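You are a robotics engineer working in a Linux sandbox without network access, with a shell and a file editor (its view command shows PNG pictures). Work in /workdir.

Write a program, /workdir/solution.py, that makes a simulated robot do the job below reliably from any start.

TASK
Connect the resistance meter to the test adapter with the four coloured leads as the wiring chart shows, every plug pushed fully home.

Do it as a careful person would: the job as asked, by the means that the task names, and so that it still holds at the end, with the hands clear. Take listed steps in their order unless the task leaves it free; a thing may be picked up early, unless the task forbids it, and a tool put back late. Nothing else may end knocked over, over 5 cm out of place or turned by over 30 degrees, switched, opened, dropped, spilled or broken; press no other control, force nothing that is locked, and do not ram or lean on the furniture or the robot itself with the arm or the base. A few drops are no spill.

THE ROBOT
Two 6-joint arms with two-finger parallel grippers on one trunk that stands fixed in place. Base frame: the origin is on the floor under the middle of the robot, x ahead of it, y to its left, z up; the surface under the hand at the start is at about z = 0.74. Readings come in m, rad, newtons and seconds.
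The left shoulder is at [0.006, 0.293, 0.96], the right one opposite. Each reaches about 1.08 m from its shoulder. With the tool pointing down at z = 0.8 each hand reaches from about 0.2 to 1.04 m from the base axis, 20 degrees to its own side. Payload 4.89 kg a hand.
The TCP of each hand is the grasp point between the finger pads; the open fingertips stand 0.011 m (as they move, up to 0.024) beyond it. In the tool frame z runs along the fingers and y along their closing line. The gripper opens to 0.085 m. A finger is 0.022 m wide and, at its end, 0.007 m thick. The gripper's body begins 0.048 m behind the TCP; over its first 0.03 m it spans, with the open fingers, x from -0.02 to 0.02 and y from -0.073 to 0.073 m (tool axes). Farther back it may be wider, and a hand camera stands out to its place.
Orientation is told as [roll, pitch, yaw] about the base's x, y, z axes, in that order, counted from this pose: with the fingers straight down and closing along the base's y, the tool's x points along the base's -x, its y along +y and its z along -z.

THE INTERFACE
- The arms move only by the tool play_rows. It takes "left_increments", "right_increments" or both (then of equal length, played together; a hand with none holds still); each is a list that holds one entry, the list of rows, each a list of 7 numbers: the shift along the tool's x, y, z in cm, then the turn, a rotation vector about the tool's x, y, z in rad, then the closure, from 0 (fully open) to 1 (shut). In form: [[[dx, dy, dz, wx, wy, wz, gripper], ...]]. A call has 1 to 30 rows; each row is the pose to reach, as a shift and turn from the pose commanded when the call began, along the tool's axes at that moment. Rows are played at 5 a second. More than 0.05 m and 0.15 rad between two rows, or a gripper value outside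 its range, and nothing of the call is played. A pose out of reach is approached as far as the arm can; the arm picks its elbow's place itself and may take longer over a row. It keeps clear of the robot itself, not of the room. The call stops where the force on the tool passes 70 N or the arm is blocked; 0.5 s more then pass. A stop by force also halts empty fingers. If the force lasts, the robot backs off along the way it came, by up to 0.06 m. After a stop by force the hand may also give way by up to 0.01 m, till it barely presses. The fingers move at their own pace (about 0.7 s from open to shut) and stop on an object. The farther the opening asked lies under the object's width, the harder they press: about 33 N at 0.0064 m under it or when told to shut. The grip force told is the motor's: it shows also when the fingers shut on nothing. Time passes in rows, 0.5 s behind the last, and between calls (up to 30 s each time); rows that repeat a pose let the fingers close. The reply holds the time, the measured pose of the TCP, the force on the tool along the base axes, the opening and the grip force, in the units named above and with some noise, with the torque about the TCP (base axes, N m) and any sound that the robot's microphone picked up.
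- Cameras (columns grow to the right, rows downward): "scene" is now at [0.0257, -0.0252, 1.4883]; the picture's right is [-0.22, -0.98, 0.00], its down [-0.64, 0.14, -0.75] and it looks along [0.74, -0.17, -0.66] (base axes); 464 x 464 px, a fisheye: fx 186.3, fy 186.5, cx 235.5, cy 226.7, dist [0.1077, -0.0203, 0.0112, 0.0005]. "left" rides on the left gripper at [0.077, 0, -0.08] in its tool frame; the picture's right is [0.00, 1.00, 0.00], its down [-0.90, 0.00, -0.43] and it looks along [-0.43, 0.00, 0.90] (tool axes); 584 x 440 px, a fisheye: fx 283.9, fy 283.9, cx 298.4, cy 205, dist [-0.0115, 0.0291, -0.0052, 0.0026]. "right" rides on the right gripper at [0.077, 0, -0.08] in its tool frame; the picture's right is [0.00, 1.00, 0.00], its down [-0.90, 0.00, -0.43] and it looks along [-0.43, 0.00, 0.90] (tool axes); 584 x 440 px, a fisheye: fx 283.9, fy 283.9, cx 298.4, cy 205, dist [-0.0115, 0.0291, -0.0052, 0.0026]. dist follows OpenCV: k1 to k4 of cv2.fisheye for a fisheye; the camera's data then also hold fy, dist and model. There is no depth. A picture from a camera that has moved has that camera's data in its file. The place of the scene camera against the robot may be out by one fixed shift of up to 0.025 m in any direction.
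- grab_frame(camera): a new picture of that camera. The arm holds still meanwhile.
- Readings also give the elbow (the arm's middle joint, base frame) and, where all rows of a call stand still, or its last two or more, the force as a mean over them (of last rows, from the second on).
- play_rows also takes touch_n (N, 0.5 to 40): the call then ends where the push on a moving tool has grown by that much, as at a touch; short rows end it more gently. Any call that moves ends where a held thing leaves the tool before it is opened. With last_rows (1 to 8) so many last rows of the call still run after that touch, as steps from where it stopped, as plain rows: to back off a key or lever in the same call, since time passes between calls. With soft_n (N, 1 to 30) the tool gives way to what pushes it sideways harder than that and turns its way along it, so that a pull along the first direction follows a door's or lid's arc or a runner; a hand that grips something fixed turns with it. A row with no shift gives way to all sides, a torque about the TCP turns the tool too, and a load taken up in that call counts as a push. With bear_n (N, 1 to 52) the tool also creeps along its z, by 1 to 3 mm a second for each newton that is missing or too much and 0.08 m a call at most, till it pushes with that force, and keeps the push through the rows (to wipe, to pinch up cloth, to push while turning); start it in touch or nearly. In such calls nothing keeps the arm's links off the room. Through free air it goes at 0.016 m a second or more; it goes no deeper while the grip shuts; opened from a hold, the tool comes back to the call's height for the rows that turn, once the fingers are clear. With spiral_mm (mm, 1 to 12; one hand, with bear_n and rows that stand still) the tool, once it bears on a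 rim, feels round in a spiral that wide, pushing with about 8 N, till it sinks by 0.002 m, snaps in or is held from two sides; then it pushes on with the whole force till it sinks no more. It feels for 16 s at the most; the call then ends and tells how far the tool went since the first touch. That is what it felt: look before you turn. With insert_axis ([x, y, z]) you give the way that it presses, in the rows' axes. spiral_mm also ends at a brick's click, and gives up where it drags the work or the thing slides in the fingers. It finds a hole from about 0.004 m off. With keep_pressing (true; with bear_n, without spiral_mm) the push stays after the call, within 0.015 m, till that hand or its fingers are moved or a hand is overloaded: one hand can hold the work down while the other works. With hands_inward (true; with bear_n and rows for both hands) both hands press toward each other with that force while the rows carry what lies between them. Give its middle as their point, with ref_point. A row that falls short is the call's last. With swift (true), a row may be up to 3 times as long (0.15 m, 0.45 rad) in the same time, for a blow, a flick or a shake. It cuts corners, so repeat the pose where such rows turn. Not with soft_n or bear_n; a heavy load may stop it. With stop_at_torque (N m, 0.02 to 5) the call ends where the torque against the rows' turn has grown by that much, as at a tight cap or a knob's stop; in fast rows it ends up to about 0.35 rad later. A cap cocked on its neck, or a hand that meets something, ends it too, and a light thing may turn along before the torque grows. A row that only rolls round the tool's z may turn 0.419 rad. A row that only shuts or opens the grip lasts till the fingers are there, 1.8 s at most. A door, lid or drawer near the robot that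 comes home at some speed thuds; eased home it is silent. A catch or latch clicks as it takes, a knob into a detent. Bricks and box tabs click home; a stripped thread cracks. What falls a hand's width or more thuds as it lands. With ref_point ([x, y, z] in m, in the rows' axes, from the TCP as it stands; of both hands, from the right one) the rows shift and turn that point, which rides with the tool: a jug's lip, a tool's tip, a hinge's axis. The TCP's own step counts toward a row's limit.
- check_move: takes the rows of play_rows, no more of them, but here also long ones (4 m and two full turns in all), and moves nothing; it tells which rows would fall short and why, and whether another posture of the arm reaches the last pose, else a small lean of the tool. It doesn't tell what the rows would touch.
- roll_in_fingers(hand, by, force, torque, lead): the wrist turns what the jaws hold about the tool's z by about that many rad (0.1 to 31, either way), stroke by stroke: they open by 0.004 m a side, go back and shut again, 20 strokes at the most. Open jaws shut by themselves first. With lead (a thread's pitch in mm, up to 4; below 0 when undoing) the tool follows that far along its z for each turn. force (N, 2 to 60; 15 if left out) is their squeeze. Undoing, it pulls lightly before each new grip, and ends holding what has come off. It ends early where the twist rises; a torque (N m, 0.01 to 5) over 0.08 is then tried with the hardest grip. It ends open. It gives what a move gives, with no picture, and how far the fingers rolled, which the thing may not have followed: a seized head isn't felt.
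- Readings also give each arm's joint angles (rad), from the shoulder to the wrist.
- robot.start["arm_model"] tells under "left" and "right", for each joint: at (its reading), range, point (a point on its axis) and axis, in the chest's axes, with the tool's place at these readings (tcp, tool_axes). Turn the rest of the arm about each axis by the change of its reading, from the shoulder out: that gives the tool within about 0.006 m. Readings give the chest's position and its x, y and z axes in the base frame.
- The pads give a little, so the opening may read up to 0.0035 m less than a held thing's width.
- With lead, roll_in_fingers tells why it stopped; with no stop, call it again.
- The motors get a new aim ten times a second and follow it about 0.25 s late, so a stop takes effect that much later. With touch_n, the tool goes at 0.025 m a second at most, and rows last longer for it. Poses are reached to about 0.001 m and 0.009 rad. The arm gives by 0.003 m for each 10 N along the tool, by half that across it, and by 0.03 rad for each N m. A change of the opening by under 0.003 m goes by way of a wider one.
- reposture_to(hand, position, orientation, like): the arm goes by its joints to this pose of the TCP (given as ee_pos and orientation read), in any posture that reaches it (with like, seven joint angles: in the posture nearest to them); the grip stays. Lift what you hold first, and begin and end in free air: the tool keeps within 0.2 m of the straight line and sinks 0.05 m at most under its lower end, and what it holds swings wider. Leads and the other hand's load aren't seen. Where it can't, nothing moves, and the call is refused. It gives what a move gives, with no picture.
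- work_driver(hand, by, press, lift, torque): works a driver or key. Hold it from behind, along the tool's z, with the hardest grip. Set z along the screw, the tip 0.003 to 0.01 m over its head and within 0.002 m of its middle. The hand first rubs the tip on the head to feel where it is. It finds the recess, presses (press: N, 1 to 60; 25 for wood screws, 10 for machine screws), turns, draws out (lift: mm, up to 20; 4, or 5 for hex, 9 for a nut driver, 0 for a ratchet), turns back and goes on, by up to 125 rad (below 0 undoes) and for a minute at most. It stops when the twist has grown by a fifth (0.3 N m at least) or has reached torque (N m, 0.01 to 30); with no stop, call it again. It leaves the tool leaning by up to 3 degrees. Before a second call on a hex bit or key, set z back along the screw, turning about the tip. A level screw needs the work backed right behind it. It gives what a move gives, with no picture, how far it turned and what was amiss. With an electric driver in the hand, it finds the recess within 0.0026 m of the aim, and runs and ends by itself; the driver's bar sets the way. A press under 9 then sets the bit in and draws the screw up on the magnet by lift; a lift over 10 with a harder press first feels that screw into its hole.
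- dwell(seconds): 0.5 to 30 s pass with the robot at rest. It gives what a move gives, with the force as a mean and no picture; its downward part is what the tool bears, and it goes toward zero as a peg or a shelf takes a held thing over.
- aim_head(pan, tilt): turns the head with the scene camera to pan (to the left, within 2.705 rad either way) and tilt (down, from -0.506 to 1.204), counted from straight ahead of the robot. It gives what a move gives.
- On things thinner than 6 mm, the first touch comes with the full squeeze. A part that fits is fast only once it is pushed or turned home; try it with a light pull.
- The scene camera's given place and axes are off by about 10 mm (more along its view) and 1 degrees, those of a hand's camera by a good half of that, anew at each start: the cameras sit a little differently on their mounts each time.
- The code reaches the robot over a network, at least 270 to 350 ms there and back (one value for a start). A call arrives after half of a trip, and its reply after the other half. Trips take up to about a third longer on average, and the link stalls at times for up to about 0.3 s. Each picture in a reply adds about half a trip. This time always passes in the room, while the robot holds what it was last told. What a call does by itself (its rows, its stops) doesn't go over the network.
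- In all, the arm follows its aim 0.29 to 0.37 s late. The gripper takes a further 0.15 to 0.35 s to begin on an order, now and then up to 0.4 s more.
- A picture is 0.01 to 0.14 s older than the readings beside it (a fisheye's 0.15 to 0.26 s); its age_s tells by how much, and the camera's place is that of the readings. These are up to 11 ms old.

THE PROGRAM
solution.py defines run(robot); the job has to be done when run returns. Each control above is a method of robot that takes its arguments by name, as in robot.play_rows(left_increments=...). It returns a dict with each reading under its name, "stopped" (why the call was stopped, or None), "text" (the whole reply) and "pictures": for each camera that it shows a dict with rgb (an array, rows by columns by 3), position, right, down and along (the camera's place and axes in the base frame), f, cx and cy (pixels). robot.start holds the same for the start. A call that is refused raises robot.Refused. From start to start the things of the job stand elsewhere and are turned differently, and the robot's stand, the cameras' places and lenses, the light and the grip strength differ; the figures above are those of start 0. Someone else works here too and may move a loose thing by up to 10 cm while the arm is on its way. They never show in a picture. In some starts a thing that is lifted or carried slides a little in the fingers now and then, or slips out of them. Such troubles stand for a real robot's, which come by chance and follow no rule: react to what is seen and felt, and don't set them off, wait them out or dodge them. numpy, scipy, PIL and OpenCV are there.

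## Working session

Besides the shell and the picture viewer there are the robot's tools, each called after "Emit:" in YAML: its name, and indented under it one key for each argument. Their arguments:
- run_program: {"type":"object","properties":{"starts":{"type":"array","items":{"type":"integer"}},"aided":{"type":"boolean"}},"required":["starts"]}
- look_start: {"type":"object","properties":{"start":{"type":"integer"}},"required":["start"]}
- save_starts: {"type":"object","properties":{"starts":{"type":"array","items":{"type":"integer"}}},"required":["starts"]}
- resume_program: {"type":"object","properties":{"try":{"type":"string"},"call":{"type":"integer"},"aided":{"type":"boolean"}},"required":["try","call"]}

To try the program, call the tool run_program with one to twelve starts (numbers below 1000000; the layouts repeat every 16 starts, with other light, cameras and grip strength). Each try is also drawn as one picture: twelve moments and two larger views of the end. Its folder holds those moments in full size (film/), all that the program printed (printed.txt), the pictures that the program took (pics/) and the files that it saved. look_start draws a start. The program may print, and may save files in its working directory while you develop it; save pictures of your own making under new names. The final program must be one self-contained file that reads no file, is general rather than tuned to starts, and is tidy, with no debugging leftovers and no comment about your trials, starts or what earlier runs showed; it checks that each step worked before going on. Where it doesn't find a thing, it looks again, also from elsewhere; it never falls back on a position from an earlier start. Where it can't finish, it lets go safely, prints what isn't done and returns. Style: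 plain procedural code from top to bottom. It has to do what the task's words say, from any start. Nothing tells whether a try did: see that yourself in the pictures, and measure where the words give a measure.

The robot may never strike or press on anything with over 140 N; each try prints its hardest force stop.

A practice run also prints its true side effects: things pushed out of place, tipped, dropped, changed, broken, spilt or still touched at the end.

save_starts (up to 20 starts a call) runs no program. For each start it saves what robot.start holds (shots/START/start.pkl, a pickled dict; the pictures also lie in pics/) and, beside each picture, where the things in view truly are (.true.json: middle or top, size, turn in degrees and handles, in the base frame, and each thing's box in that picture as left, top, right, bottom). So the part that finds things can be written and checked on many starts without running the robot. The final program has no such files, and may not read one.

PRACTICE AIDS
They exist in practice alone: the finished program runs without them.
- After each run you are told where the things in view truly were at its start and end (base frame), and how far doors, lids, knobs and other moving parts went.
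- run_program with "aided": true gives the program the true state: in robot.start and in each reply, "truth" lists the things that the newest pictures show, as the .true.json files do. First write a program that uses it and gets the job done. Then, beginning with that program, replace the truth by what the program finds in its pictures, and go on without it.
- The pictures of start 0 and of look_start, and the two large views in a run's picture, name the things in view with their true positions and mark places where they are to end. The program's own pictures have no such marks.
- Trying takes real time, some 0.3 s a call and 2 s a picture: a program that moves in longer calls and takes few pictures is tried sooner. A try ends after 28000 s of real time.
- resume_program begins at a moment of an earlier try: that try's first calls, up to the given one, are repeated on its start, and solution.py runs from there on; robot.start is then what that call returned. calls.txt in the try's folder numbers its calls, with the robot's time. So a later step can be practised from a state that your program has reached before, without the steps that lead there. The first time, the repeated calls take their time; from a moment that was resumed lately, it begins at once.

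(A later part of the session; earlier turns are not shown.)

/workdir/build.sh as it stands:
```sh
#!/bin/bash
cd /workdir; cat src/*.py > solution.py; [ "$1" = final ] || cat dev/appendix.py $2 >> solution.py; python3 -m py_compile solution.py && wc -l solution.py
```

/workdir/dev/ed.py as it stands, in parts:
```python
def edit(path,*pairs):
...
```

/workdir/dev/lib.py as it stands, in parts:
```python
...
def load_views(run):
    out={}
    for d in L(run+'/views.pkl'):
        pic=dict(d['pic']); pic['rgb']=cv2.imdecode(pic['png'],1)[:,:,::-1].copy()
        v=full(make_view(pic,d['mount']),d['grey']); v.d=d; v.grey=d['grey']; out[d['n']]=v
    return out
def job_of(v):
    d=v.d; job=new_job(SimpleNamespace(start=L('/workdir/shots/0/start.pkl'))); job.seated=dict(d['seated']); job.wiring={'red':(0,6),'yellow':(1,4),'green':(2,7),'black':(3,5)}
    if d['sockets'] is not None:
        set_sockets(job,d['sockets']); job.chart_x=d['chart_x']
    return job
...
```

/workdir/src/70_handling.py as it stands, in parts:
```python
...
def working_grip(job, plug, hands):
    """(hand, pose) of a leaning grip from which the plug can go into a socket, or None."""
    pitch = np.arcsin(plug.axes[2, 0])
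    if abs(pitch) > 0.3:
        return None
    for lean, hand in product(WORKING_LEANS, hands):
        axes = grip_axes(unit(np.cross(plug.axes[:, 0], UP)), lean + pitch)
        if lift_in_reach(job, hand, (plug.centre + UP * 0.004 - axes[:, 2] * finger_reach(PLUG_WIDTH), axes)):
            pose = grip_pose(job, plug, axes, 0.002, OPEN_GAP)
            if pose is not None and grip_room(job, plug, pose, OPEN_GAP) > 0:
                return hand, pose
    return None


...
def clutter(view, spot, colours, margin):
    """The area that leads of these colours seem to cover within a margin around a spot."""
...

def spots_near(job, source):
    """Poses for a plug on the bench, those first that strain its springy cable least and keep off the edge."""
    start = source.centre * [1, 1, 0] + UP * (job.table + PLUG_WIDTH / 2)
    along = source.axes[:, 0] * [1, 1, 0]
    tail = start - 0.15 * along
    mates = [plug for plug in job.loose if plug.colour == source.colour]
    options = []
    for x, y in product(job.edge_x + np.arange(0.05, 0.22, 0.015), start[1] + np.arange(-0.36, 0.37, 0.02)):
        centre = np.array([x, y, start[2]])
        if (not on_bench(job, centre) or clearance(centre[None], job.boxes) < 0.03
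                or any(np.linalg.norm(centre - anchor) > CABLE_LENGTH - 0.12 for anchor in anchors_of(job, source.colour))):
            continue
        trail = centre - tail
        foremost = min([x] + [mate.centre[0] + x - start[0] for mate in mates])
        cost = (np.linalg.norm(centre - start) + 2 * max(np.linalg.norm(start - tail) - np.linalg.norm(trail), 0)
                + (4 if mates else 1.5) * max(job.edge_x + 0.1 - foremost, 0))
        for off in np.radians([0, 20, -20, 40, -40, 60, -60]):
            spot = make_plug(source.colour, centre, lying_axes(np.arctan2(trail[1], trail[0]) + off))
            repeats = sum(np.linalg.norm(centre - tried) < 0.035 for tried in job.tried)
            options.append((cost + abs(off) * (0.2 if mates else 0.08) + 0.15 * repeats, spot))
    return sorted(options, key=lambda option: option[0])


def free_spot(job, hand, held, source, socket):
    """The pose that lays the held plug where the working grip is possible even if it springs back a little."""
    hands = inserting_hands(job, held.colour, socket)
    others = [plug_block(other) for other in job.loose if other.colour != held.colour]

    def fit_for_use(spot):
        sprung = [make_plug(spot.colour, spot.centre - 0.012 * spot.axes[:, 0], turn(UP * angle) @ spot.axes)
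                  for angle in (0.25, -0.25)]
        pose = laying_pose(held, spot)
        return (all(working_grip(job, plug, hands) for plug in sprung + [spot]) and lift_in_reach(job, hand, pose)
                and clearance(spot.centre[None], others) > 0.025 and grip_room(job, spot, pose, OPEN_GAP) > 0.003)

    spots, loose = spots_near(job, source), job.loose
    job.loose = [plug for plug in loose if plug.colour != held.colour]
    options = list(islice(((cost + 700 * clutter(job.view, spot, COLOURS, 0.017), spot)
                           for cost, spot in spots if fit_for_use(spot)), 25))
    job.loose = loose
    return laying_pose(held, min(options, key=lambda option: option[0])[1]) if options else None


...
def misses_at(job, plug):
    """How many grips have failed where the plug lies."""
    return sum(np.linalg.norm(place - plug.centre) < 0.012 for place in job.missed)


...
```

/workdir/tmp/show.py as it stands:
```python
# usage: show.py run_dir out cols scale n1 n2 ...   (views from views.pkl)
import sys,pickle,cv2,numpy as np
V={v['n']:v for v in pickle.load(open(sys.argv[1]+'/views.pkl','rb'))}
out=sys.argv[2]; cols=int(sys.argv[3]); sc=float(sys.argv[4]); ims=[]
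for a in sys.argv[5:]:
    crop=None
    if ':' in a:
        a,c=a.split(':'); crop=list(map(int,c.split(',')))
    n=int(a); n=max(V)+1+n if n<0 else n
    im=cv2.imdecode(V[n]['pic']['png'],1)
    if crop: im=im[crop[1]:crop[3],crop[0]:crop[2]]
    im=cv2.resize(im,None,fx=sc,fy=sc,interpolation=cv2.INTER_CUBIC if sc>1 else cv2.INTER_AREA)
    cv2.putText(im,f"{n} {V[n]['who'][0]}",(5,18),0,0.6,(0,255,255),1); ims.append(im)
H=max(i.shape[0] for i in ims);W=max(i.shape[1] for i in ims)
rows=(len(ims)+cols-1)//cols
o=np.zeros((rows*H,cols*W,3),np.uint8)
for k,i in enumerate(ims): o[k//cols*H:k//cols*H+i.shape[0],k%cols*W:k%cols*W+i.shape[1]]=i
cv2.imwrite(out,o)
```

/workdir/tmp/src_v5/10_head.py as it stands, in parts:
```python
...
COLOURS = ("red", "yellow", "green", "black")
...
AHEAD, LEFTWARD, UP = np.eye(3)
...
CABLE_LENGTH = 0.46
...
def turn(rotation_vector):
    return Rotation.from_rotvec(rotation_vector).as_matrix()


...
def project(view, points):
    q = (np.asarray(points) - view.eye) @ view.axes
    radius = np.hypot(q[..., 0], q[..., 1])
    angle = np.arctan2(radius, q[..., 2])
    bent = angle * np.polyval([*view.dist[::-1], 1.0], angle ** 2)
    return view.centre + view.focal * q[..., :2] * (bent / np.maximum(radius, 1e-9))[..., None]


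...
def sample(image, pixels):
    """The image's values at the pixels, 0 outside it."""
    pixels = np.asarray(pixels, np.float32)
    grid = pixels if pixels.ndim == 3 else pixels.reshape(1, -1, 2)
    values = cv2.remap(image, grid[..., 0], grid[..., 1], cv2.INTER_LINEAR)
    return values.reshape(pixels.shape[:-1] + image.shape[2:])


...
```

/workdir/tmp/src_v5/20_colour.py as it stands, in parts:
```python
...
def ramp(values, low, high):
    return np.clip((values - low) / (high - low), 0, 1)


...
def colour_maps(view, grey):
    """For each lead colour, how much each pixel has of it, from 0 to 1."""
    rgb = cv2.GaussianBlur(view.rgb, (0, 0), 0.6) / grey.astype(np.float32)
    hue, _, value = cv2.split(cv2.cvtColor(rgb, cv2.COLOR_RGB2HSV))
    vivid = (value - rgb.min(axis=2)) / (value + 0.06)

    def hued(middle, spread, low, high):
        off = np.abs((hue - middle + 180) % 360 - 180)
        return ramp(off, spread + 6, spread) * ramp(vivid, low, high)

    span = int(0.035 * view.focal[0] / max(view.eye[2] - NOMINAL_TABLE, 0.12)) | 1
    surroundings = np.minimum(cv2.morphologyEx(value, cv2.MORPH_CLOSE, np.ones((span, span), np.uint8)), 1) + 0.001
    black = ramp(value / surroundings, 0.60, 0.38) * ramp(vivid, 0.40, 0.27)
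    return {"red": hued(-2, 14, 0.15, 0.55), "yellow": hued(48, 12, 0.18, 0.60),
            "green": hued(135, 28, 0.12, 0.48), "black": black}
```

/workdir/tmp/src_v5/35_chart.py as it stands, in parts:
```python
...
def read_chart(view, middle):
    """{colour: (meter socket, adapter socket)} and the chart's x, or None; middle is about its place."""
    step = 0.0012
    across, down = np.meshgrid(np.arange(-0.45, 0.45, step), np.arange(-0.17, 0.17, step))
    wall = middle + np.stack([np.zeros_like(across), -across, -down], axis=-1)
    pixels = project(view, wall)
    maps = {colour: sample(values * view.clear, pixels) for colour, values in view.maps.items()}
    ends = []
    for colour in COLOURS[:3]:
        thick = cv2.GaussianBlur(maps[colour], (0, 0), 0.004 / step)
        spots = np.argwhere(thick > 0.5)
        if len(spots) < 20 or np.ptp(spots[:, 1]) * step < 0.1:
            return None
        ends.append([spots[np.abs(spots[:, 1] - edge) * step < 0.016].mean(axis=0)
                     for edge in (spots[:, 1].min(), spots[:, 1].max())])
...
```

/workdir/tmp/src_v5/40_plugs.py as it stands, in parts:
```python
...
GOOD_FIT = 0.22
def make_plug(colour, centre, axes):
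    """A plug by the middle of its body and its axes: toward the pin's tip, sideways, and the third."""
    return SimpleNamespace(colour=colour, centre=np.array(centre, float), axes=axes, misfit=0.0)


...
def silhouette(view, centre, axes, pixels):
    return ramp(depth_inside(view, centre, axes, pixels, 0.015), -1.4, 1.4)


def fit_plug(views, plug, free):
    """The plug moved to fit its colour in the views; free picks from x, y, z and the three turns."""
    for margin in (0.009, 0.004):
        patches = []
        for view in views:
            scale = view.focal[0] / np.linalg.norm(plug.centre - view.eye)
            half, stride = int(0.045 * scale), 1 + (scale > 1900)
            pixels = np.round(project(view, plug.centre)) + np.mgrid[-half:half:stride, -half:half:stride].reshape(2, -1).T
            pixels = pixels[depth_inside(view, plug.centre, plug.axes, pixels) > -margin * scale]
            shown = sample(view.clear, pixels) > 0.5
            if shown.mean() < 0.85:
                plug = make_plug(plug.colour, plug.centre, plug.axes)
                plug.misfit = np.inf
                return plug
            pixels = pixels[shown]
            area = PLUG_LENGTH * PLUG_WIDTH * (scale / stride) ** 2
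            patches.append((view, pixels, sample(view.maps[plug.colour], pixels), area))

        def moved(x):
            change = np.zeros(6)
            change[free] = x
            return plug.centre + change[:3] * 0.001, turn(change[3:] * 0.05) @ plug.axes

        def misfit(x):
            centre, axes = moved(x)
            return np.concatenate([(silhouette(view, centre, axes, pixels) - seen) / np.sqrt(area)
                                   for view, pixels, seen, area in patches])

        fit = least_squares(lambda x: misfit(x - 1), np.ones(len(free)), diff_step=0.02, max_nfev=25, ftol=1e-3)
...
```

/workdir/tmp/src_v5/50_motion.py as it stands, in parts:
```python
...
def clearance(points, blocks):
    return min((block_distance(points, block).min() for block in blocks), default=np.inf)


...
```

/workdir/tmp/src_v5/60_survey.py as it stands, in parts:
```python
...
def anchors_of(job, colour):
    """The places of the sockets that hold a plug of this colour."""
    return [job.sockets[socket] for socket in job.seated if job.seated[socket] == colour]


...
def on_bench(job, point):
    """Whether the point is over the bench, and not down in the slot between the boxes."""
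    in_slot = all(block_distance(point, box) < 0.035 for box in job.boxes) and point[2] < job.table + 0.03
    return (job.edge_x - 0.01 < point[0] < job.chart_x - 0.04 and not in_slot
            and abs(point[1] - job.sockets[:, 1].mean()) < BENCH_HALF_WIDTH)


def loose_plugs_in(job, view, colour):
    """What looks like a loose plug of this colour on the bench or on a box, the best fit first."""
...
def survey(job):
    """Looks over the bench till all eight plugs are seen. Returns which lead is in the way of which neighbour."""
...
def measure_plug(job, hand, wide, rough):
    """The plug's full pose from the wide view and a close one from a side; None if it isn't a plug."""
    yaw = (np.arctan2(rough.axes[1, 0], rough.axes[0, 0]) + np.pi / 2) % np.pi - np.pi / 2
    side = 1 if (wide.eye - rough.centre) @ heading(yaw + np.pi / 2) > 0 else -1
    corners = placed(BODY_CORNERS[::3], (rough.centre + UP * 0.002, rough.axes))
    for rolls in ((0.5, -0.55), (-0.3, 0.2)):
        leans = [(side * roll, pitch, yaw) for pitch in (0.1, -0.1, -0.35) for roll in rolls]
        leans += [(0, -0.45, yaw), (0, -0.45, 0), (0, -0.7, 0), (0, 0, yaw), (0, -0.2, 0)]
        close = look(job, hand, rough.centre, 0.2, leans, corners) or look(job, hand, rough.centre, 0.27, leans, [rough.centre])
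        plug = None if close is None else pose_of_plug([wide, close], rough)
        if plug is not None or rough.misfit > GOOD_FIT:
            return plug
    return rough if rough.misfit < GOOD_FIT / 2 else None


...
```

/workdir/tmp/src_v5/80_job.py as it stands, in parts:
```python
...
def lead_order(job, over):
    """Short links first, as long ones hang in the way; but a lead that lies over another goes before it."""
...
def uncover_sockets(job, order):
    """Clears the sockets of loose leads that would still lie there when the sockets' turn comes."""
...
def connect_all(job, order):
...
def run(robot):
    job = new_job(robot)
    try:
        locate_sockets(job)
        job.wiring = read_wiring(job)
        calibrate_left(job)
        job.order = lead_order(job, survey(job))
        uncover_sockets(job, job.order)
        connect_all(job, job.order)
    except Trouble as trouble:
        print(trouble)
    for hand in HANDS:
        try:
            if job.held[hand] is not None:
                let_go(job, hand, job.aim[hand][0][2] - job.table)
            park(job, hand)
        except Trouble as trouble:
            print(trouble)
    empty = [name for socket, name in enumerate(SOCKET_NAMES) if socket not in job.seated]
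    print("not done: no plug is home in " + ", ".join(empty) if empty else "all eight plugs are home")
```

```bash
cd /workdir && cat > tmp/e1.py <<'E'
exec(open('/workdir/dev/ed.py').read())
edit('src/20_colour.py',
('''    """For each lead colour, how much each pixel has of it, from 0 to 1."""''',
 '''    """For each lead colour, how much each pixel has of it, from 0 to 1.

    Black comes with a lower and an upper bound too: a shadow and a plug's shiny face look alike.
    """'''),
('''    black = ramp(value / surroundings, 0.60, 0.38) * ramp(vivid, 0.40, 0.27)
''','''
    def dark(none, full):
        return ramp(value / surroundings, none, full) * ramp(vivid, 0.40, 0.27)

'''),
('''    return {"red": hued(-2, 14, 0.15, 0.55), "yellow": hued(48, 12, 0.18, 0.60),
            "green": hued(135, 28, 0.12, 0.48), "black": black}''',
'''    return {"red": hued(-2, 14, 0.15, 0.55), "yellow": hued(48, 12, 0.18, 0.60), "green": hued(135, 28, 0.12, 0.48),
            "black": dark(0.60, 0.38), "surely black": dark(0.53, 0.35), "maybe black": dark(0.72, 0.56)}'''))
edit('src/35_chart.py',('''sample(values * view.clear, pixels) for colour, values in view.maps.items()}''','''sample(view.maps[colour] * view.clear, pixels) for colour in COLOURS}'''))
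edit('src/40_plugs.py',
('''sample(values * view.clear, pixels) for colour, values in view.maps.items()}''','''sample(view.maps[colour] * view.clear, pixels) for colour in COLOURS}'''),
('''    for margin in (0.009, 0.004):
''','''    bounds = ("surely black", "maybe black") if plug.colour == "black" else (plug.colour, plug.colour)
    for margin in (0.009, 0.004):
'''),
('''sample(view.maps[plug.colour], pixels), area))''','''[sample(view.maps[name], pixels) for name in bounds], area))'''),
('''            return np.concatenate([(silhouette(view, centre, axes, pixels) - seen) / np.sqrt(area)
                                   for view, pixels, seen, area in patches])
''','''            shapes = [(silhouette(view, centre, axes, pixels), seen, area) for view, pixels, seen, area in patches]
            return np.concatenate([(shape - np.clip(shape, *seen)) / np.sqrt(area) for shape, seen, area in shapes])
'''))
E
python3 tmp/e1.py; cat > tmp/g6.py <<'E'
exec(open('/workdir/dev/lib.py').read())
import warnings; warnings.simplefilter('ignore')
part=int(sys.argv[1]); out=[]
for run in sorted(glob.glob('runs/01[01]_*'))[part::2]:
    V=load_views(run); k=0
    for n,v in V.items():
        if v.d['who'][0] not in('survey','find_plug') or list(v.d['seated'].values()).count('black')==2: continue
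        k+=1
        if k>12: break
        job=job_of(v); new=loose_plugs_in(job,v,'black')
        v.maps['surely black']=v.maps['maybe black']=v.maps['black']
        for p in new:
            if p.misfit<0.3:
                old=fit_plug([v],p,[0,1,5]); px=project(v,p.centre).astype(int); h=30
                out.append((p.misfit,old.misfit,run[5:],n,cv2.copyMakeBorder(v.rgb.astype(np.uint8),h,h,h,h,0)[px[1]:px[1]+2*h,px[0]:px[0]+2*h]))
pickle.dump(out,open(f'tmp/ph{part}.pkl','wb'))
E
(timeout 560 python3 tmp/g6.py 0 & timeout 560 python3 tmp/g6.py 1; wait); cat > tmp/g7.py <<'E'
import pickle,cv2,numpy as np
o=sorted(pickle.load(open('tmp/ph0.pkl','rb'))+pickle.load(open('tmp/ph1.pkl','rb')),key=lambda x:-x[0])
print(len(o)); T=[]
for m,m0,run,n,im in o[:48]:
    im=cv2.resize(im,None,fx=2.5,fy=2.5,interpolation=cv2.INTER_CUBIC); cv2.putText(im,f'{m:.2f} {m0:.2f}',(2,14),0,0.5,(255,255,0),1); cv2.putText(im,f'{run[9:]} v{n}',(2,145),0,0.5,(255,255,0),1); T.append(im)
cv2.imwrite('tmp/a.png',np.vstack([np.hstack(T[i:i+8]) for i in range(0,48,8)])[:,:,::-1])
E
python3 tmp/g7.py
```

```text
191
```

View /workdir/tmp/a.png

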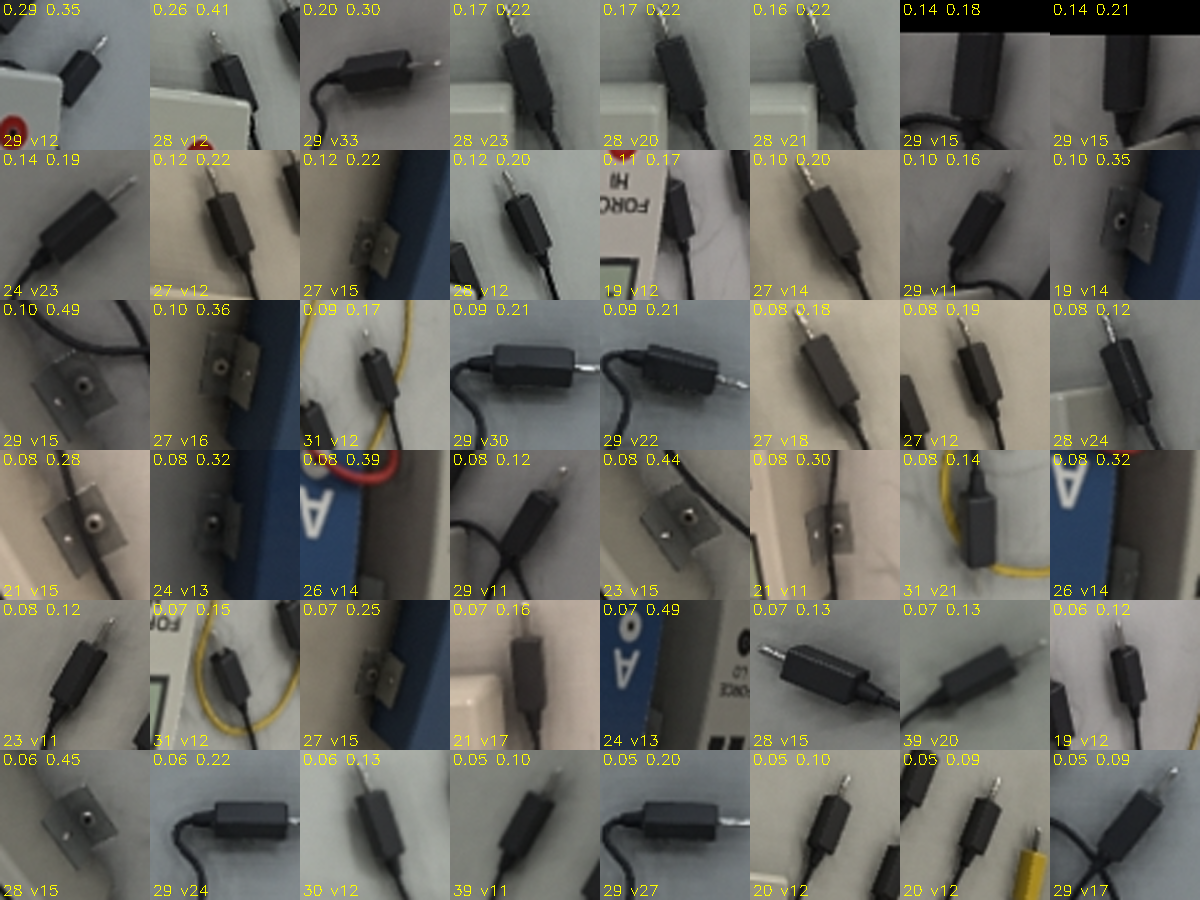

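```bash
cd /workdir && cp tmp/src_v5/*.py src/ && cat > tmp/e2.py <<'E'
exec(open('/workdir/dev/ed.py').read())
edit('src/60_survey.py',
('''    """The plug's full pose from the wide view and a close one from a side; None if it isn't a plug."""''',
 '''    """The plug's full pose from the wide view and a close one from a side; None if it isn't a plug.

    Where glare spoils the close views, the wide one has to do, if it leaves little doubt.
    """'''),
('''    return rough if rough.misfit < GOOD_FIT / 2 else None
''','''    in_the_open = clearance(rough.centre[None], job.boxes) > 0.035 and not misses_at(job, rough)
    return rough if in_the_open or rough.misfit < GOOD_FIT / 2 else None
'''))
edit('src/70_handling.py',
('''    if abs(pitch) > 0.3:
''','''    if not -0.65 < pitch < 0.3:
'''),
('''def spots_near(job, source):
    """Poses for a plug on the bench, those first that strain its springy cable least and keep off the edge."""''',
'''def spots_near(job, source):
    """(cost, pose, turn against its cable) for a plug on the bench; straining the cable or nearing the edge costs."""'''),
('''        if (not on_bench(job, centre) or clearance(centre[None], job.boxes) < 0.03
                or any(np.linalg.norm(centre - anchor) > CABLE_LENGTH - 0.12 for anchor in anchors_of(job, source.colour))):
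            continue
''','''        tether = max((np.linalg.norm(centre - anchor) for anchor in anchors_of(job, source.colour)), default=0)
        if not on_bench(job, centre) or clearance(centre[None], job.boxes) < 0.03 or tether > CABLE_LENGTH - 0.12:
            continue
'''),
('''                + (4 if mates else 1.5) * max(job.edge_x + 0.1 - foremost, 0))
''','''                + (4 if mates else 1.5) * max(job.edge_x + 0.1 - foremost, 0) + 2 * max(tether - 0.6 * CABLE_LENGTH, 0))
'''),
('''0.15 * repeats, spot))''','''0.15 * repeats, spot, off))'''),
('''    def fit_for_use(spot):
        sprung = [make_plug(spot.colour, spot.centre - 0.012 * spot.axes[:, 0], turn(UP * angle) @ spot.axes)
                  for angle in (0.25, -0.25)]
''','''    def fit_for_use(spot, spring):
        sprung = [make_plug(spot.colour, spot.centre - 0.012 * spot.axes[:, 0], turn(UP * angle) @ spot.axes)
                  for angle in (spring + 0.25, spring - 0.25)]
'''),
('''    options = list(islice(((cost + 700 * clutter(job.view, spot, COLOURS, 0.017), spot)
                           for cost, spot in spots if fit_for_use(spot)), 25))
''','''    for springiness in (0.7, 0):
        options = list(islice(((cost + 700 * clutter(job.view, spot, COLOURS, 0.017), spot)
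                               for cost, spot, off in spots if fit_for_use(spot, -springiness * off)), 25))
        if options:
            break
'''))
edit('src/80_job.py',
('''        job.order = lead_order(job, survey(job))
        uncover_sockets(job, job.order)
        connect_all(job, job.order)
''','''        order = lead_order(job, survey(job))
        uncover_sockets(job, order)
        connect_all(job, order)
'''))
E
python3 tmp/e2.py; mkdir -p tmp/old; (python3 tmp/c5.py 0 1 2 3 4 5 6 7 > tmp/o0.txt & python3 tmp/c5.py 8 9 10 11 12 13 14 15 > tmp/o1.txt; wait); cat tmp/o0.txt tmp/o1.txt | grep -c direct; cat tmp/o0.txt tmp/o1.txt | grep -E "fetch|layout" | cut -c1-110
```

```text
36
layout 0 8 [['right', 'left'], ['right', 'left'], ['right']]
   black 3 [775.  17.] 143 fetch True left yaw -37 [732. 137.] 128 cpu 0.8
   yellow 1 [823. 272.] 187 fetch True left yaw 7 [777. 292.] 179 cpu 0.4
   green 7 [ 780. -673.] 170 fetch True right yaw -10 [ 747. -653.] 166 cpu 0.5
layout 1 8 [['right', 'left'], ['right', 'left'], ['right', 'left']]
layout 2 8 [['right', 'left'], ['right', 'left'], ['right']]
   black 3 [732. -46.] 179 fetch True right yaw -1 [687. -46.] 179 cpu 1.2
layout 3 8 [['right', 'left'], ['right', 'left'], ['right']]
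   black 3 [824.  24.] 204 fetch True left yaw 24 [702.  64.] 185 cpu 2.0
layout 4 8 [['right', 'left'], ['right', 'left'], ['right']]
   black 3 [764.  41.] 158 fetch True left yaw -22 [717. 121.] 144 cpu 0.9
   yellow 1 [797. 150.] 174 fetch True left yaw -6 [747. 190.] 164 cpu 0.7
   red 6 [ 841. -623.] 178 fetch True right yaw -2 [ 762. -603.] 174 cpu 0.4
layout 5 8 [['right', 'left'], ['right', 'left'], ['right']]
   black 3 [772.  52.] 183 fetch True left yaw 3 [702.  72.] 177 cpu 0.9
   yellow 1 [826. 200.] 162 fetch True left yaw -18 [762. 220.] 162 cpu 0.6
layout 6 8 [['right', 'left'], ['right', 'left'], ['right']]
   black 3 [870.  54.] 147 fetch True left yaw -33 [732. 154.] 145 cpu 0.8
   yellow 1 [861. 216.] 154 fetch True left yaw -26 [762. 216.] 164 cpu 0.6
   green 7 [ 783. -697.] 144 fetch True right yaw -36 [ 732. -697.] 153 cpu 0.5
layout 7 8 [['right', 'left'], ['right', 'left'], ['right']]
   yellow 1 [824. 193.] 204 fetch True left yaw 24 [762. 193.] 197 cpu 0.6
   green 7 [ 778. -728.] 167 fetch True right yaw -13 [ 732. -688.] 159 cpu 0.5
layout 8 8 [['right', 'left'], ['right', 'left'], ['right']]
layout 9 8 [['right', 'left'], ['right', 'left'], ['right']]
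   black 3 [822.  75.] 200 fetch True left yaw 20 [717.  75.] 192 cpu 0.9
   yellow 1 [835. 210.] 188 fetch True left yaw 8 [762. 230.] 180 cpu 0.6
layout 10 8 [['right', 'left'], ['right', 'left'], ['right']]
   black 3 [825.  58.] 154 fetch True left yaw -26 [762. 218.] 131 cpu 1.4
   red 6 [ 745. -509.] 217 fetch True right yaw 37 [ 732. -549.] 225 cpu 0.5
layout 11 8 [['right', 'left'], ['right', 'left'], ['right']]
   yellow 1 [851. 214.] 202 fetch True left yaw 22 [762. 214.] 194 cpu 0.5
layout 12 8 [['right', 'left'], ['right', 'left'], ['right']]
   yellow 1 [761. 183.] 162 fetch True left yaw -18 [747. 183.] 164 cpu 0.5
   green 7 [ 778. -755.] 190 fetch True right yaw 10 [ 717. -755.] 187 cpu 0.5
   red 6 [ 751. -504.] 204 fetch True right yaw 24 [ 717. -524.] 205 cpu 0.5
layout 13 8 [['right', 'left'], ['right', 'left'], ['right']]
   black 3 [777. -32.] 142 fetch True right yaw -38 [732.   8.] 141 cpu 0.7
   yellow 1 [837. 180.] 208 fetch True left yaw 28 [762. 140.] 208 cpu 0.6
layout 14 8 [['right', 'left'], ['right', 'left'], ['right']]
   green 7 [ 792. -707.] 176 fetch True right yaw -4 [ 732. -687.] 172 cpu 0.6
layout 15 8 [['right', 'left'], ['right', 'left'], ['right']]
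   black 3 [841.  44.] 217 fetch True left yaw 37 [717.  44.] 200 cpu 1.1
   green 7 [ 809. -629.] 202 fetch True right yaw 22 [ 762. -629.] 197 cpu 0.4
```

```bash
cd /workdir && ./build.sh
```

```text
1589 solution.py
```

Emit:
run_program:
  starts: [30,27,29,32,34,41]

```text
start 30: the program ran to its end; ended at 738 s after 315 calls; force stops 0; side effects: none; picture: runs/015_start30/film.png
truly, at the start (base frame, m): red lead middle [0.87, -0.597, 0.742]; red plug middle [0.745, -0.532, 0.747], turned -121.0 degrees; red plug middle [0.715, -0.582, 0.747], turned -121.0 degrees; yellow lead middle [0.905, 0.157, 0.743]; yellow plug middle [0.755, 0.182, 0.747], turned -88.0 degrees; yellow plug middle [0.757, 0.124, 0.747], turned -88.0 degrees; green lead middle [0.938, -0.689, 0.743]; green plug middle [0.792, -0.649, 0.747], turned -94.0 degrees; green plug middle [0.788, -0.707, 0.747], turned -94.0 degrees; black lead middle [0.798, -0.028, 0.742]; black plug middle [0.675, -0.094, 0.747], turned -67.0 degrees; black plug middle [0.698, -0.147, 0.747], turned -67.0 degrees
truly, at the end (base frame, m): red lead middle [0.84, -0.247, 0.843]; red plug middle [0.805, -0.099, 0.809], turned -91.0 degrees; red plug middle [0.805, -0.417, 0.799], turned -90.0 degrees; yellow lead middle [0.879, -0.235, 0.819]; yellow plug middle [0.805, -0.143, 0.809], turned -90.0 degrees; yellow plug middle [0.805, -0.329, 0.799], turned 0.0 degrees; green lead middle [0.817, -0.333, 0.818]; green plug middle [0.805, -0.187, 0.809], turned -91.0 degrees; green plug middle [0.805, -0.461, 0.799], turned -91.0 degrees; black lead middle [0.861, -0.288, 0.797]; black plug middle [0.805, -0.231, 0.809], turned -90.0 degrees; black plug middle [0.805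, -0.373, 0.799], turned -1.0 degrees
black plug is in FORCE LO
black plug is in B
yellow plug is in SENSE HI
yellow plug is in A
green plug is in D
green plug is in SENSE LO
red plug is in C
red plug is in FORCE HI
all eight plugs are home

start 27: the program ran to its end; ended at 957 s after 380 calls; force stops 0; side effects: none; picture: runs/015_start27/film.png
truly, at the start (base frame, m): red lead middle [0.864, -0.645, 0.744]; red plug middle [0.766, -0.538, 0.747], turned -129.0 degrees; red plug middle [0.717, -0.581, 0.747], turned -121.0 degrees; yellow lead middle [0.996, 0.24, 0.743]; yellow plug middle [0.847, 0.212, 0.747], turned -68.0 degrees; yellow plug middle [0.869, 0.158, 0.747], turned -68.0 degrees; green lead middle [0.806, -0.664, 0.744]; green plug middle [0.651, -0.669, 0.747], turned -72.0 degrees; green plug middle [0.672, -0.724, 0.747], turned -83.0 degrees; black lead middle [0.851, 0.034, 0.743]; black plug middle [0.706, -0.01, 0.747], turned -62.0 degrees; black plug middle [0.733, -0.062, 0.747], turned -62.0 degrees
truly, at the end (base frame, m): red lead middle [0.835, -0.299, 0.848]; red plug middle [0.805, -0.099, 0.809], turned 180.0 degrees; red plug middle [0.805, -0.417, 0.799], turned -91.0 degrees; yellow lead middle [0.874, -0.231, 0.823]; yellow plug middle [0.805, -0.143, 0.809], turned -91.0 degrees; yellow plug middle [0.805, -0.329, 0.799], turned -90.0 degrees; green lead middle [0.822, -0.359, 0.84]; green plug middle [0.805, -0.187, 0.809], turned 179.0 degrees; green plug middle [0.805, -0.461, 0.799], turned -91.0 degrees; black lead middle [0.873, -0.307, 0.811]; black plug middle [0.805, -0.231, 0.809], turned -91.0 degrees; black plug middle [0.805, -0.373, 0.799], turned 0.0 degrees
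yellow plug is in SENSE HI
yellow plug is in A
black plug is in FORCE LO
black plug is in B
green plug is in D
green plug is in SENSE LO
red plug is in C
red plug is in FORCE HI
all eight plugs are home

start 29: the program ran to its end; ended at 764 s after 315 calls; force stops 0; side effects: none; picture: runs/015_start29/film.png
truly, at the start (base frame, m): red lead middle [0.874, -0.559, 0.743]; red plug middle [0.728, -0.517, 0.747], turned -95.0 degrees; red plug middle [0.723, -0.575, 0.747], turned -95.0 degrees; yellow lead middle [0.977, 0.223, 0.743]; yellow plug middle [0.833, 0.178, 0.747], turned -62.0 degrees; yellow plug middle [0.86, 0.127, 0.747], turned -62.0 degrees; green lead middle [0.816, -0.717, 0.743]; green plug middle [0.67, -0.676, 0.747], turned -95.0 degrees; green plug middle [0.665, -0.734, 0.747], turned -95.0 degrees; black lead middle [0.869, -0.027, 0.743]; black plug middle [0.773, -0.029, 0.747], turned -128.0 degrees; black plug middle [0.737, -0.074, 0.747], turned -128.0 degrees
truly, at the end (base frame, m): red lead middle [0.842, -0.256, 0.844]; red plug middle [0.805, -0.099, 0.809], turned 180.0 degrees; red plug middle [0.805, -0.417, 0.799], turned -90.0 degrees; yellow lead middle [0.781, -0.22, 0.803]; yellow plug middle [0.805, -0.143, 0.809], turned -90.0 degrees; yellow plug middle [0.805, -0.329, 0.799], turned -90.0 degrees; green lead middle [0.857, -0.321, 0.824]; green plug middle [0.805, -0.187, 0.809], turned 180.0 degrees; green plug middle [0.805, -0.461, 0.799], turned -91.0 degrees; black lead middle [0.851, -0.286, 0.797]; black plug middle [0.805, -0.231, 0.809], turned -90.0 degrees; black plug middle [0.805, -0.373, 0.799], turned -90.0 degrees
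black plug is in FORCE LO
black plug is in B
yellow plug is in SENSE HI
yellow plug is in A
green plug is in D
green plug is in SENSE LO
red plug is in C
red plug is in FORCE HI
all eight plugs are home

start 32: the program ran to its end; ended at 1200 s after 504 calls; force stops 0; side effects: none; picture: runs/015_start32/film.png
truly, at the start (base frame, m): red lead middle [0.876, -0.497, 0.742]; red plug middle [0.72, -0.504, 0.747], turned -60.0 degrees; red plug middle [0.749, -0.554, 0.747], turned -60.0 degrees; yellow lead middle [0.97, 0.261, 0.743]; yellow plug middle [0.819, 0.271, 0.747], turned -83.0 degrees; yellow plug middle [0.826, 0.213, 0.747], turned -83.0 degrees; green lead middle [0.927, -0.669, 0.743]; green plug middle [0.786, -0.615, 0.747], turned -100.0 degrees; green plug middle [0.776, -0.672, 0.747], turned -100.0 degrees; black lead middle [0.867, 0.025, 0.743]; black plug middle [0.771, 0.02, 0.747], turned -127.0 degrees; black plug middle [0.737, -0.027, 0.747], turned -127.0 degrees
truly, at the end (base frame, m): red lead middle [0.876, -0.497, 0.742]; red plug middle [0.72, -0.504, 0.747], turned -60.0 degrees; red plug middle [0.749, -0.554, 0.747], turned -60.0 degrees; yellow lead middle [0.794, -0.237, 0.826]; yellow plug middle [0.805, -0.093, 0.809], turned -58.0 degrees; yellow plug middle [0.805, -0.279, 0.799], turned -180.0 degrees; green lead middle [0.75, -0.553, 0.777]; green plug middle [0.789, -0.566, 0.747], turned -154.0 degrees; green plug middle [0.805, -0.411, 0.799], turned -89.0 degrees; black lead middle [0.805, -0.174, 0.816]; black plug middle [0.805, -0.181, 0.809], turned -90.0 degrees; black plug middle [0.805, -0.323, 0.799], turned -89.0 degrees
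black plug is in FORCE LO
black plug is in B
yellow plug is in SENSE HI
a cable is caught beside the yellow plug
the yellow plug doesn't go home in A
the yellow plug doesn't go home in A
the yellow plug doesn't go home in A
yellow plug is in A
green plug is in D
Traceback (most recent call last):
  File "solution.py", line 1581, in run
    try: _run(_Spy(robot))
         ~~~~^^^^^^^^^^^^^
  File "solution.py", line 1481, in run
    connect_all(job, order)
    ~~~~~~~~~~~^^^^^^^^^^^^
  File "solution.py", line 1467, in connect_all
    connect(job, colour)
    ~~~~~~~^^^^^^^^^^^^^
  File "solution.py", line 1401, in connect
    advance(job, colour, socket)
    ~~~~~~~^^^^^^^^^^^^^^^^^^^^^
  File "solution.py", line 1534, in advance
    if job.reading['t']-_st.setdefault('t0',job.reading['t'])>_LIMIT: raise RuntimeError('dev time limit')
                                                                      ^^^^^^^^^^^^^^^^^^^^^^^^^^^^^^^^^^^^
RuntimeError: dev time limit
CRASH

start 34: the program ran to its end; ended at 1325 s after 581 calls; force stops 0; side effects: none; picture: runs/015_start34/film.png
truly, at the start (base frame, m): red lead middle [0.809, -0.524, 0.742]; red plug middle [0.66, -0.486, 0.747], turned -63.0 degrees; red plug middle [0.687, -0.537, 0.747], turned -63.0 degrees; yellow lead middle [0.807, 0.115, 0.743]; yellow plug middle [0.657, 0.135, 0.747], turned -86.0 degrees; yellow plug middle [0.661, 0.077, 0.747], turned -86.0 degrees; green lead middle [0.791, -0.667, 0.743]; green plug middle [0.642, -0.637, 0.747], turned -90.0 degrees; green plug middle [0.642, -0.695, 0.747], turned -90.0 degrees; black lead middle [0.848, -0.015, 0.743]; black plug middle [0.728, -0.046, 0.747], turned -91.0 degrees; black plug middle [0.728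, -0.104, 0.747], turned -91.0 degrees
truly, at the end (base frame, m): red lead middle [0.846, -0.606, 0.743]; red plug middle [0.685, -0.504, 0.747], turned -74.0 degrees; yellow lead middle [0.803, -0.221, 0.81]; yellow plug middle [0.805, -0.143, 0.809], turned -89.0 degrees; yellow plug middle [0.805, -0.329, 0.799], turned 0.0 degrees; green lead middle [0.833, -0.336, 0.817]; green plug middle [0.805, -0.187, 0.809], turned -179.0 degrees; green plug middle [0.805, -0.461, 0.799], turned -91.0 degrees; black lead middle [0.759, -0.253, 0.797]; black plug middle [0.805, -0.231, 0.809], turned -90.0 degrees; black plug middle [0.805, -0.373, 0.799], turned -31.0 degrees
black plug is in FORCE LO
black plug is in B
yellow plug is in SENSE HI
yellow plug is in A
green plug is in D
green plug is in SENSE LO
the red plug doesn't go home in C
the red plug doesn't go home in C
the red plug doesn't go home in C
the red plug doesn't go home in C
the red plug doesn't go home in C
Traceback (most recent call last):
  File "solution.py", line 1581, in run
    try: _run(_Spy(robot))
         ~~~~^^^^^^^^^^^^^
  File "solution.py", line 1481, in run
    connect_all(job, order)
    ~~~~~~~~~~~^^^^^^^^^^^^
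  File "solution.py", line 1467, in connect_all
    connect(job, colour)
    ~~~~~~~^^^^^^^^^^^^^
  File "solution.py", line 1401, in connect
    advance(job, colour, socket)
    ~~~~~~~^^^^^^^^^^^^^^^^^^^^^
  File "solution.py", line 1534, in advance
    if job.reading['t']-_st.setdefault('t0',job.reading['t'])>_LIMIT: raise RuntimeError('dev time limit')
                                                                      ^^^^^^^^^^^^^^^^^^^^^^^^^^^^^^^^^^^^
RuntimeError: dev time limit
CRASH

start 41: the program ran to its end; ended at 932 s after 388 calls; force stops 0; side effects: none; picture: runs/015_start41/film.png
truly, at the start (base frame, m): red lead middle [0.839, -0.493, 0.768]; red plug middle [0.706, -0.494, 0.747], turned -87.0 degrees; red plug middle [0.709, -0.552, 0.747], turned -87.0 degrees; yellow lead middle [0.983, 0.202, 0.743]; yellow plug middle [0.831, 0.209, 0.747], turned -82.0 degrees; yellow plug middle [0.84, 0.152, 0.747], turned -82.0 degrees; green lead middle [0.879, -0.673, 0.743]; green plug middle [0.733, -0.714, 0.747], turned -63.0 degrees; green plug middle [0.759, -0.766, 0.747], turned -63.0 degrees; black lead middle [0.968, 0.096, 0.743]; black plug middle [0.818, 0.073, 0.747], turned -70.0 degrees; black plug middle [0.837, 0.018, 0.747], turned -70.0 degrees
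truly, at the end (base frame, m): red lead middle [0.821, -0.276, 0.84]; red plug middle [0.805, -0.099, 0.809], turned -90.0 degrees; red plug middle [0.805, -0.417, 0.799], turned -90.0 degrees; yellow lead middle [0.782, -0.221, 0.803]; yellow plug middle [0.805, -0.143, 0.809], turned -89.0 degrees; yellow plug middle [0.805, -0.329, 0.799], turned -90.0 degrees; green lead middle [0.847, -0.318, 0.829]; green plug middle [0.805, -0.187, 0.809], turned -90.0 degrees; green plug middle [0.805, -0.461, 0.799], turned -90.0 degrees; black lead middle [0.831, -0.339, 0.809]; black plug middle [0.805, -0.231, 0.809], turned -91.0 degrees; black plug middle [0.805, -0.373, 0.799], turned 180.0 degrees
black plug is in FORCE LO
the black plug doesn't go home in B
the grip on the black plug reads 0.1 mm
black plug is in B
yellow plug is in SENSE HI
yellow plug is in A
red plug is in C
red plug is in FORCE HI
green plug is in D
green plug is in SENSE LO
all eight plugs are home
```

```bash
cd /workdir && python3 tmp/brief.py runs/015_start32 runs/015_start34 runs/015_start41 runs/015_start27 runs/015_start30 runs/015_start29
```

```text
## runs/015_start32
lead_order ({}) -> (black, yellow, green, red)
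78s c37 advance black 3 | L fetch c50 R sp ok
158s c71 advance black 5 | R fetch c91 nopose(v39) R fetch c131 NOFETCH R sp ok
443s c182 advance yellow 1 | L fetch c195 L ok
510s c214 advance yellow 4 | L fetch c227 POP !is caught beside the yellow plug! NOFETCH c239 R sp NOSNAP sweep1 ok 3.9(v68) 3.3(v69) 4.8(v70) POP unplug4 sweep-1 ok 3.8(v71) 3.4(v72) 3.4(v73) POP unplug4
733s c303 advance yellow 4 | R sp ok 5.7(v76) 5.2(v77) 4.3(v78) POP unplug4 sweep1 ok 4.9(v79) 4.2(v80) 3.4(v81) POP unplug4 sweep-1 sp NOSNAP c369 R sp NOSNAP sweep1 ok 5.4(v84) 4.3(v85) 3.4(v86) POP unplug4 sweep-1 sp NOSNAP
1037s c427 advance yellow 4 | R ok 3.8(v89) 3.5(v90) 5.0(v91) POP unplug4 sweep1 sp ok 1.3(v92)
1124s c469 advance green 7 | R fetch c482 R sp ok
## runs/015_start34
lead_order ({}) -> (black, yellow, green, red)
94s c41 advance black 3 | R fetch c53 R ok 2.9(v23)
161s c73 advance black 5 | R fetch c85 R sp ok
234s c104 advance yellow 1 | L ok
279s c123 advance yellow 4 | R sp ok
332s c143 advance green 7 | R sp ok 1.8(v39)
386s c165 advance green 2 | R ok
433s c185 advance red 6 | R~ fetch c198 R sp ok 4.4(v48) 4.9(v49) 4.4(v50) POP unplug6 sweep1 ok 4.5(v51) 4.9(v52) 4.3(v53) POP unplug6 sweep-1 ok 4.5(v54) 4.8(v55) 4.2(v56) POP unplug6
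632s c273 advance red 6 | R sp ok 2.6(v59) 3.1(v60) 2.7(v61) POP unplug6 sweep1 ok 4.1(v62) 4.7(v63) 4.0(v64) POP unplug6 sweep-1 ok 4.2(v65) 4.5(v66) 4.3(v67) POP unplug6
798s c349 advance red 6 | R sp ok 3.8(v70) 4.0(v71) 3.4(v72) POP unplug6 sweep1 ok 3.8(v73) 4.3(v74) 3.5(v75) POP unplug6 sweep-1 ok 3.1(v76) 3.9(v77) 3.1(v78) POP unplug6
973s c425 advance red 6 | R sp ok 3.5(v81) 4.3(v82) 3.8(v83) POP unplug6 sweep1 ok 4.6(v84) 4.4(v85) 4.1(v86) POP unplug6 sweep-1 ok 3.9(v87) 4.2(v88) 3.7(v89) POP unplug6
1145s c502 advance red 6 | R ok 3.8(v92) 4.4(v93) 3.8(v94) POP unplug6 sweep1 ok 3.8(v95) 4.3(v96) 4.0(v97) POP unplug6 sweep-1 ok 3.7(v98) 3.9(v99) 3.7(v100) POP unplug6
## runs/015_start41
lead_order ({('red', 'red'): np.int64(3), ('red', 'green'): np.int64(3)}) -> (black, yellow, red, green)
79s c37 advance black 3 | L fetch c50 L sp ok
147s c68 advance black 5 | R fetch c82 R sp NOSNAP sweep1 sp NOSNAP sweep-1 sp NOSNAP c128 R fetch c142 !p on the black plug reads 0.1 mm! c153 R fetch
409s c165 advance black 5 | R sp ok 2.8(v37) 6.5(v38) 1.3(v39) POP unplug5 sweep1 ok
523s c213 advance yellow 1 | L fetch c227 L sp ok 1.5(v45) 1.4(v46)
596s c250 advance yellow 4 | R fetch c263 R ok 2.0(v52)
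694s c288 advance red 6 | R sp ok
736s c306 advance red 0 | R sp ok 4.4(v60)
784s c327 advance green 7 | R~ ok
845s c347 advance green 2 | R ok 1.9(v68)
894s c370 inspect | 8.4(v71) 1.5(v74) inf(v74) inf(v75) 1.8(v76) 1.9(v76)
## runs/015_start27
lead_order ({('red', 'green'): np.int64(2), ('yellow', 'black'): np.int64(1), ('green', 'red'): np.int64(2)}) -> (yellow, black, green, red)
91s c41 advance yellow 1 | L fetch c54 L ok
164s c73 advance yellow 4 | R fetch c87 R fetch c101 R sp ok 2.3(v30) 1.3(v31) 1.3(v32) POP unplug4 sweep1 ok 2.3(v33)
343s c146 advance black 3 | L sp NOSNAP sweep1 ok 3.2(v37)
427s c174 advance black 5 | R fetch c188 R sp ok
508s c210 advance green 7 | R~ sp ok 1.4(v47) 1.5(v48)
578s c233 advance green 2 | R~ sp ok 2.3(v52)
662s c254 advance red 6 | R~ fetch c267 R~ sp ok 4.3(v58) 7.6(v59) 4.7(v60) POP unplug6 sweep1 ok
796s c308 advance red 0 | R sp ok
843s c328 inspect | inf(v66) 1.3(v69) 2.0(v69) 3.5(v69) 6.6(v70) 3.2(v71) POP unplug6 sp ok 5.5(v72) 3.2(v73) 1.7(v74) POP unplug6 sweep1 ok
## runs/015_start30
lead_order ({}) -> (black, yellow, green, red)
82s c37 advance black 3 | R ok
123s c55 advance black 5 | R fetch c67 R sp ok
197s c87 advance yellow 1 | L fetch c100 L ok
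266s c118 advance yellow 4 | R fetch c132 R sp NOSNAP sweep1 sp ok
383s c159 advance green 7 | R fetch c171 R sp ok
451s c189 advance green 2 | R fetch c201 R ok
529s c221 advance red 6 | R fetch c233 R sp ok 4.3(v49) 4.5(v50) 3.8(v51) POP unplug6 sweep1 sp ok
641s c272 advance red 0 | R fetch c284 R sp ok
710s c303 inspect | 1.3(v59) 1.8(v61)
## runs/015_start29
lead_order ({}) -> (black, yellow, green, red)
77s c37 advance black 3 | R fetch c49 R sp ok
152s c69 advance black 5 | nopose(v34) nopose(v35) nopose(v36) nopose(v37) POP unplug3) -> None ok LAYOUT c122 R ok
344s c142 advance yellow 1 | L fetch c156 L ok
413s c175 advance yellow 4 | R fetch c189 R ok 3.2(v51)
509s c212 advance green 7 | R ok
549s c230 advance green 2 | R~ ok
627s c249 advance red 6 | R ok 1.4(v61) 2.5(v62)
672s c272 advance red 0 | R fetch c284 R sp ok
737s c303 inspect | 1.4(v70) 2.4(v72) 1.4(v72)
```

```bash
cd /workdir && python3 tmp/show.py runs/015_start34 tmp/a.png 3 0.85 46 48 49 50 57 60 && python3 tmp/show.py runs/015_start32 tmp/b.png 3 0.85 66 68 69 70 74 77
```

```text
(no output)
```

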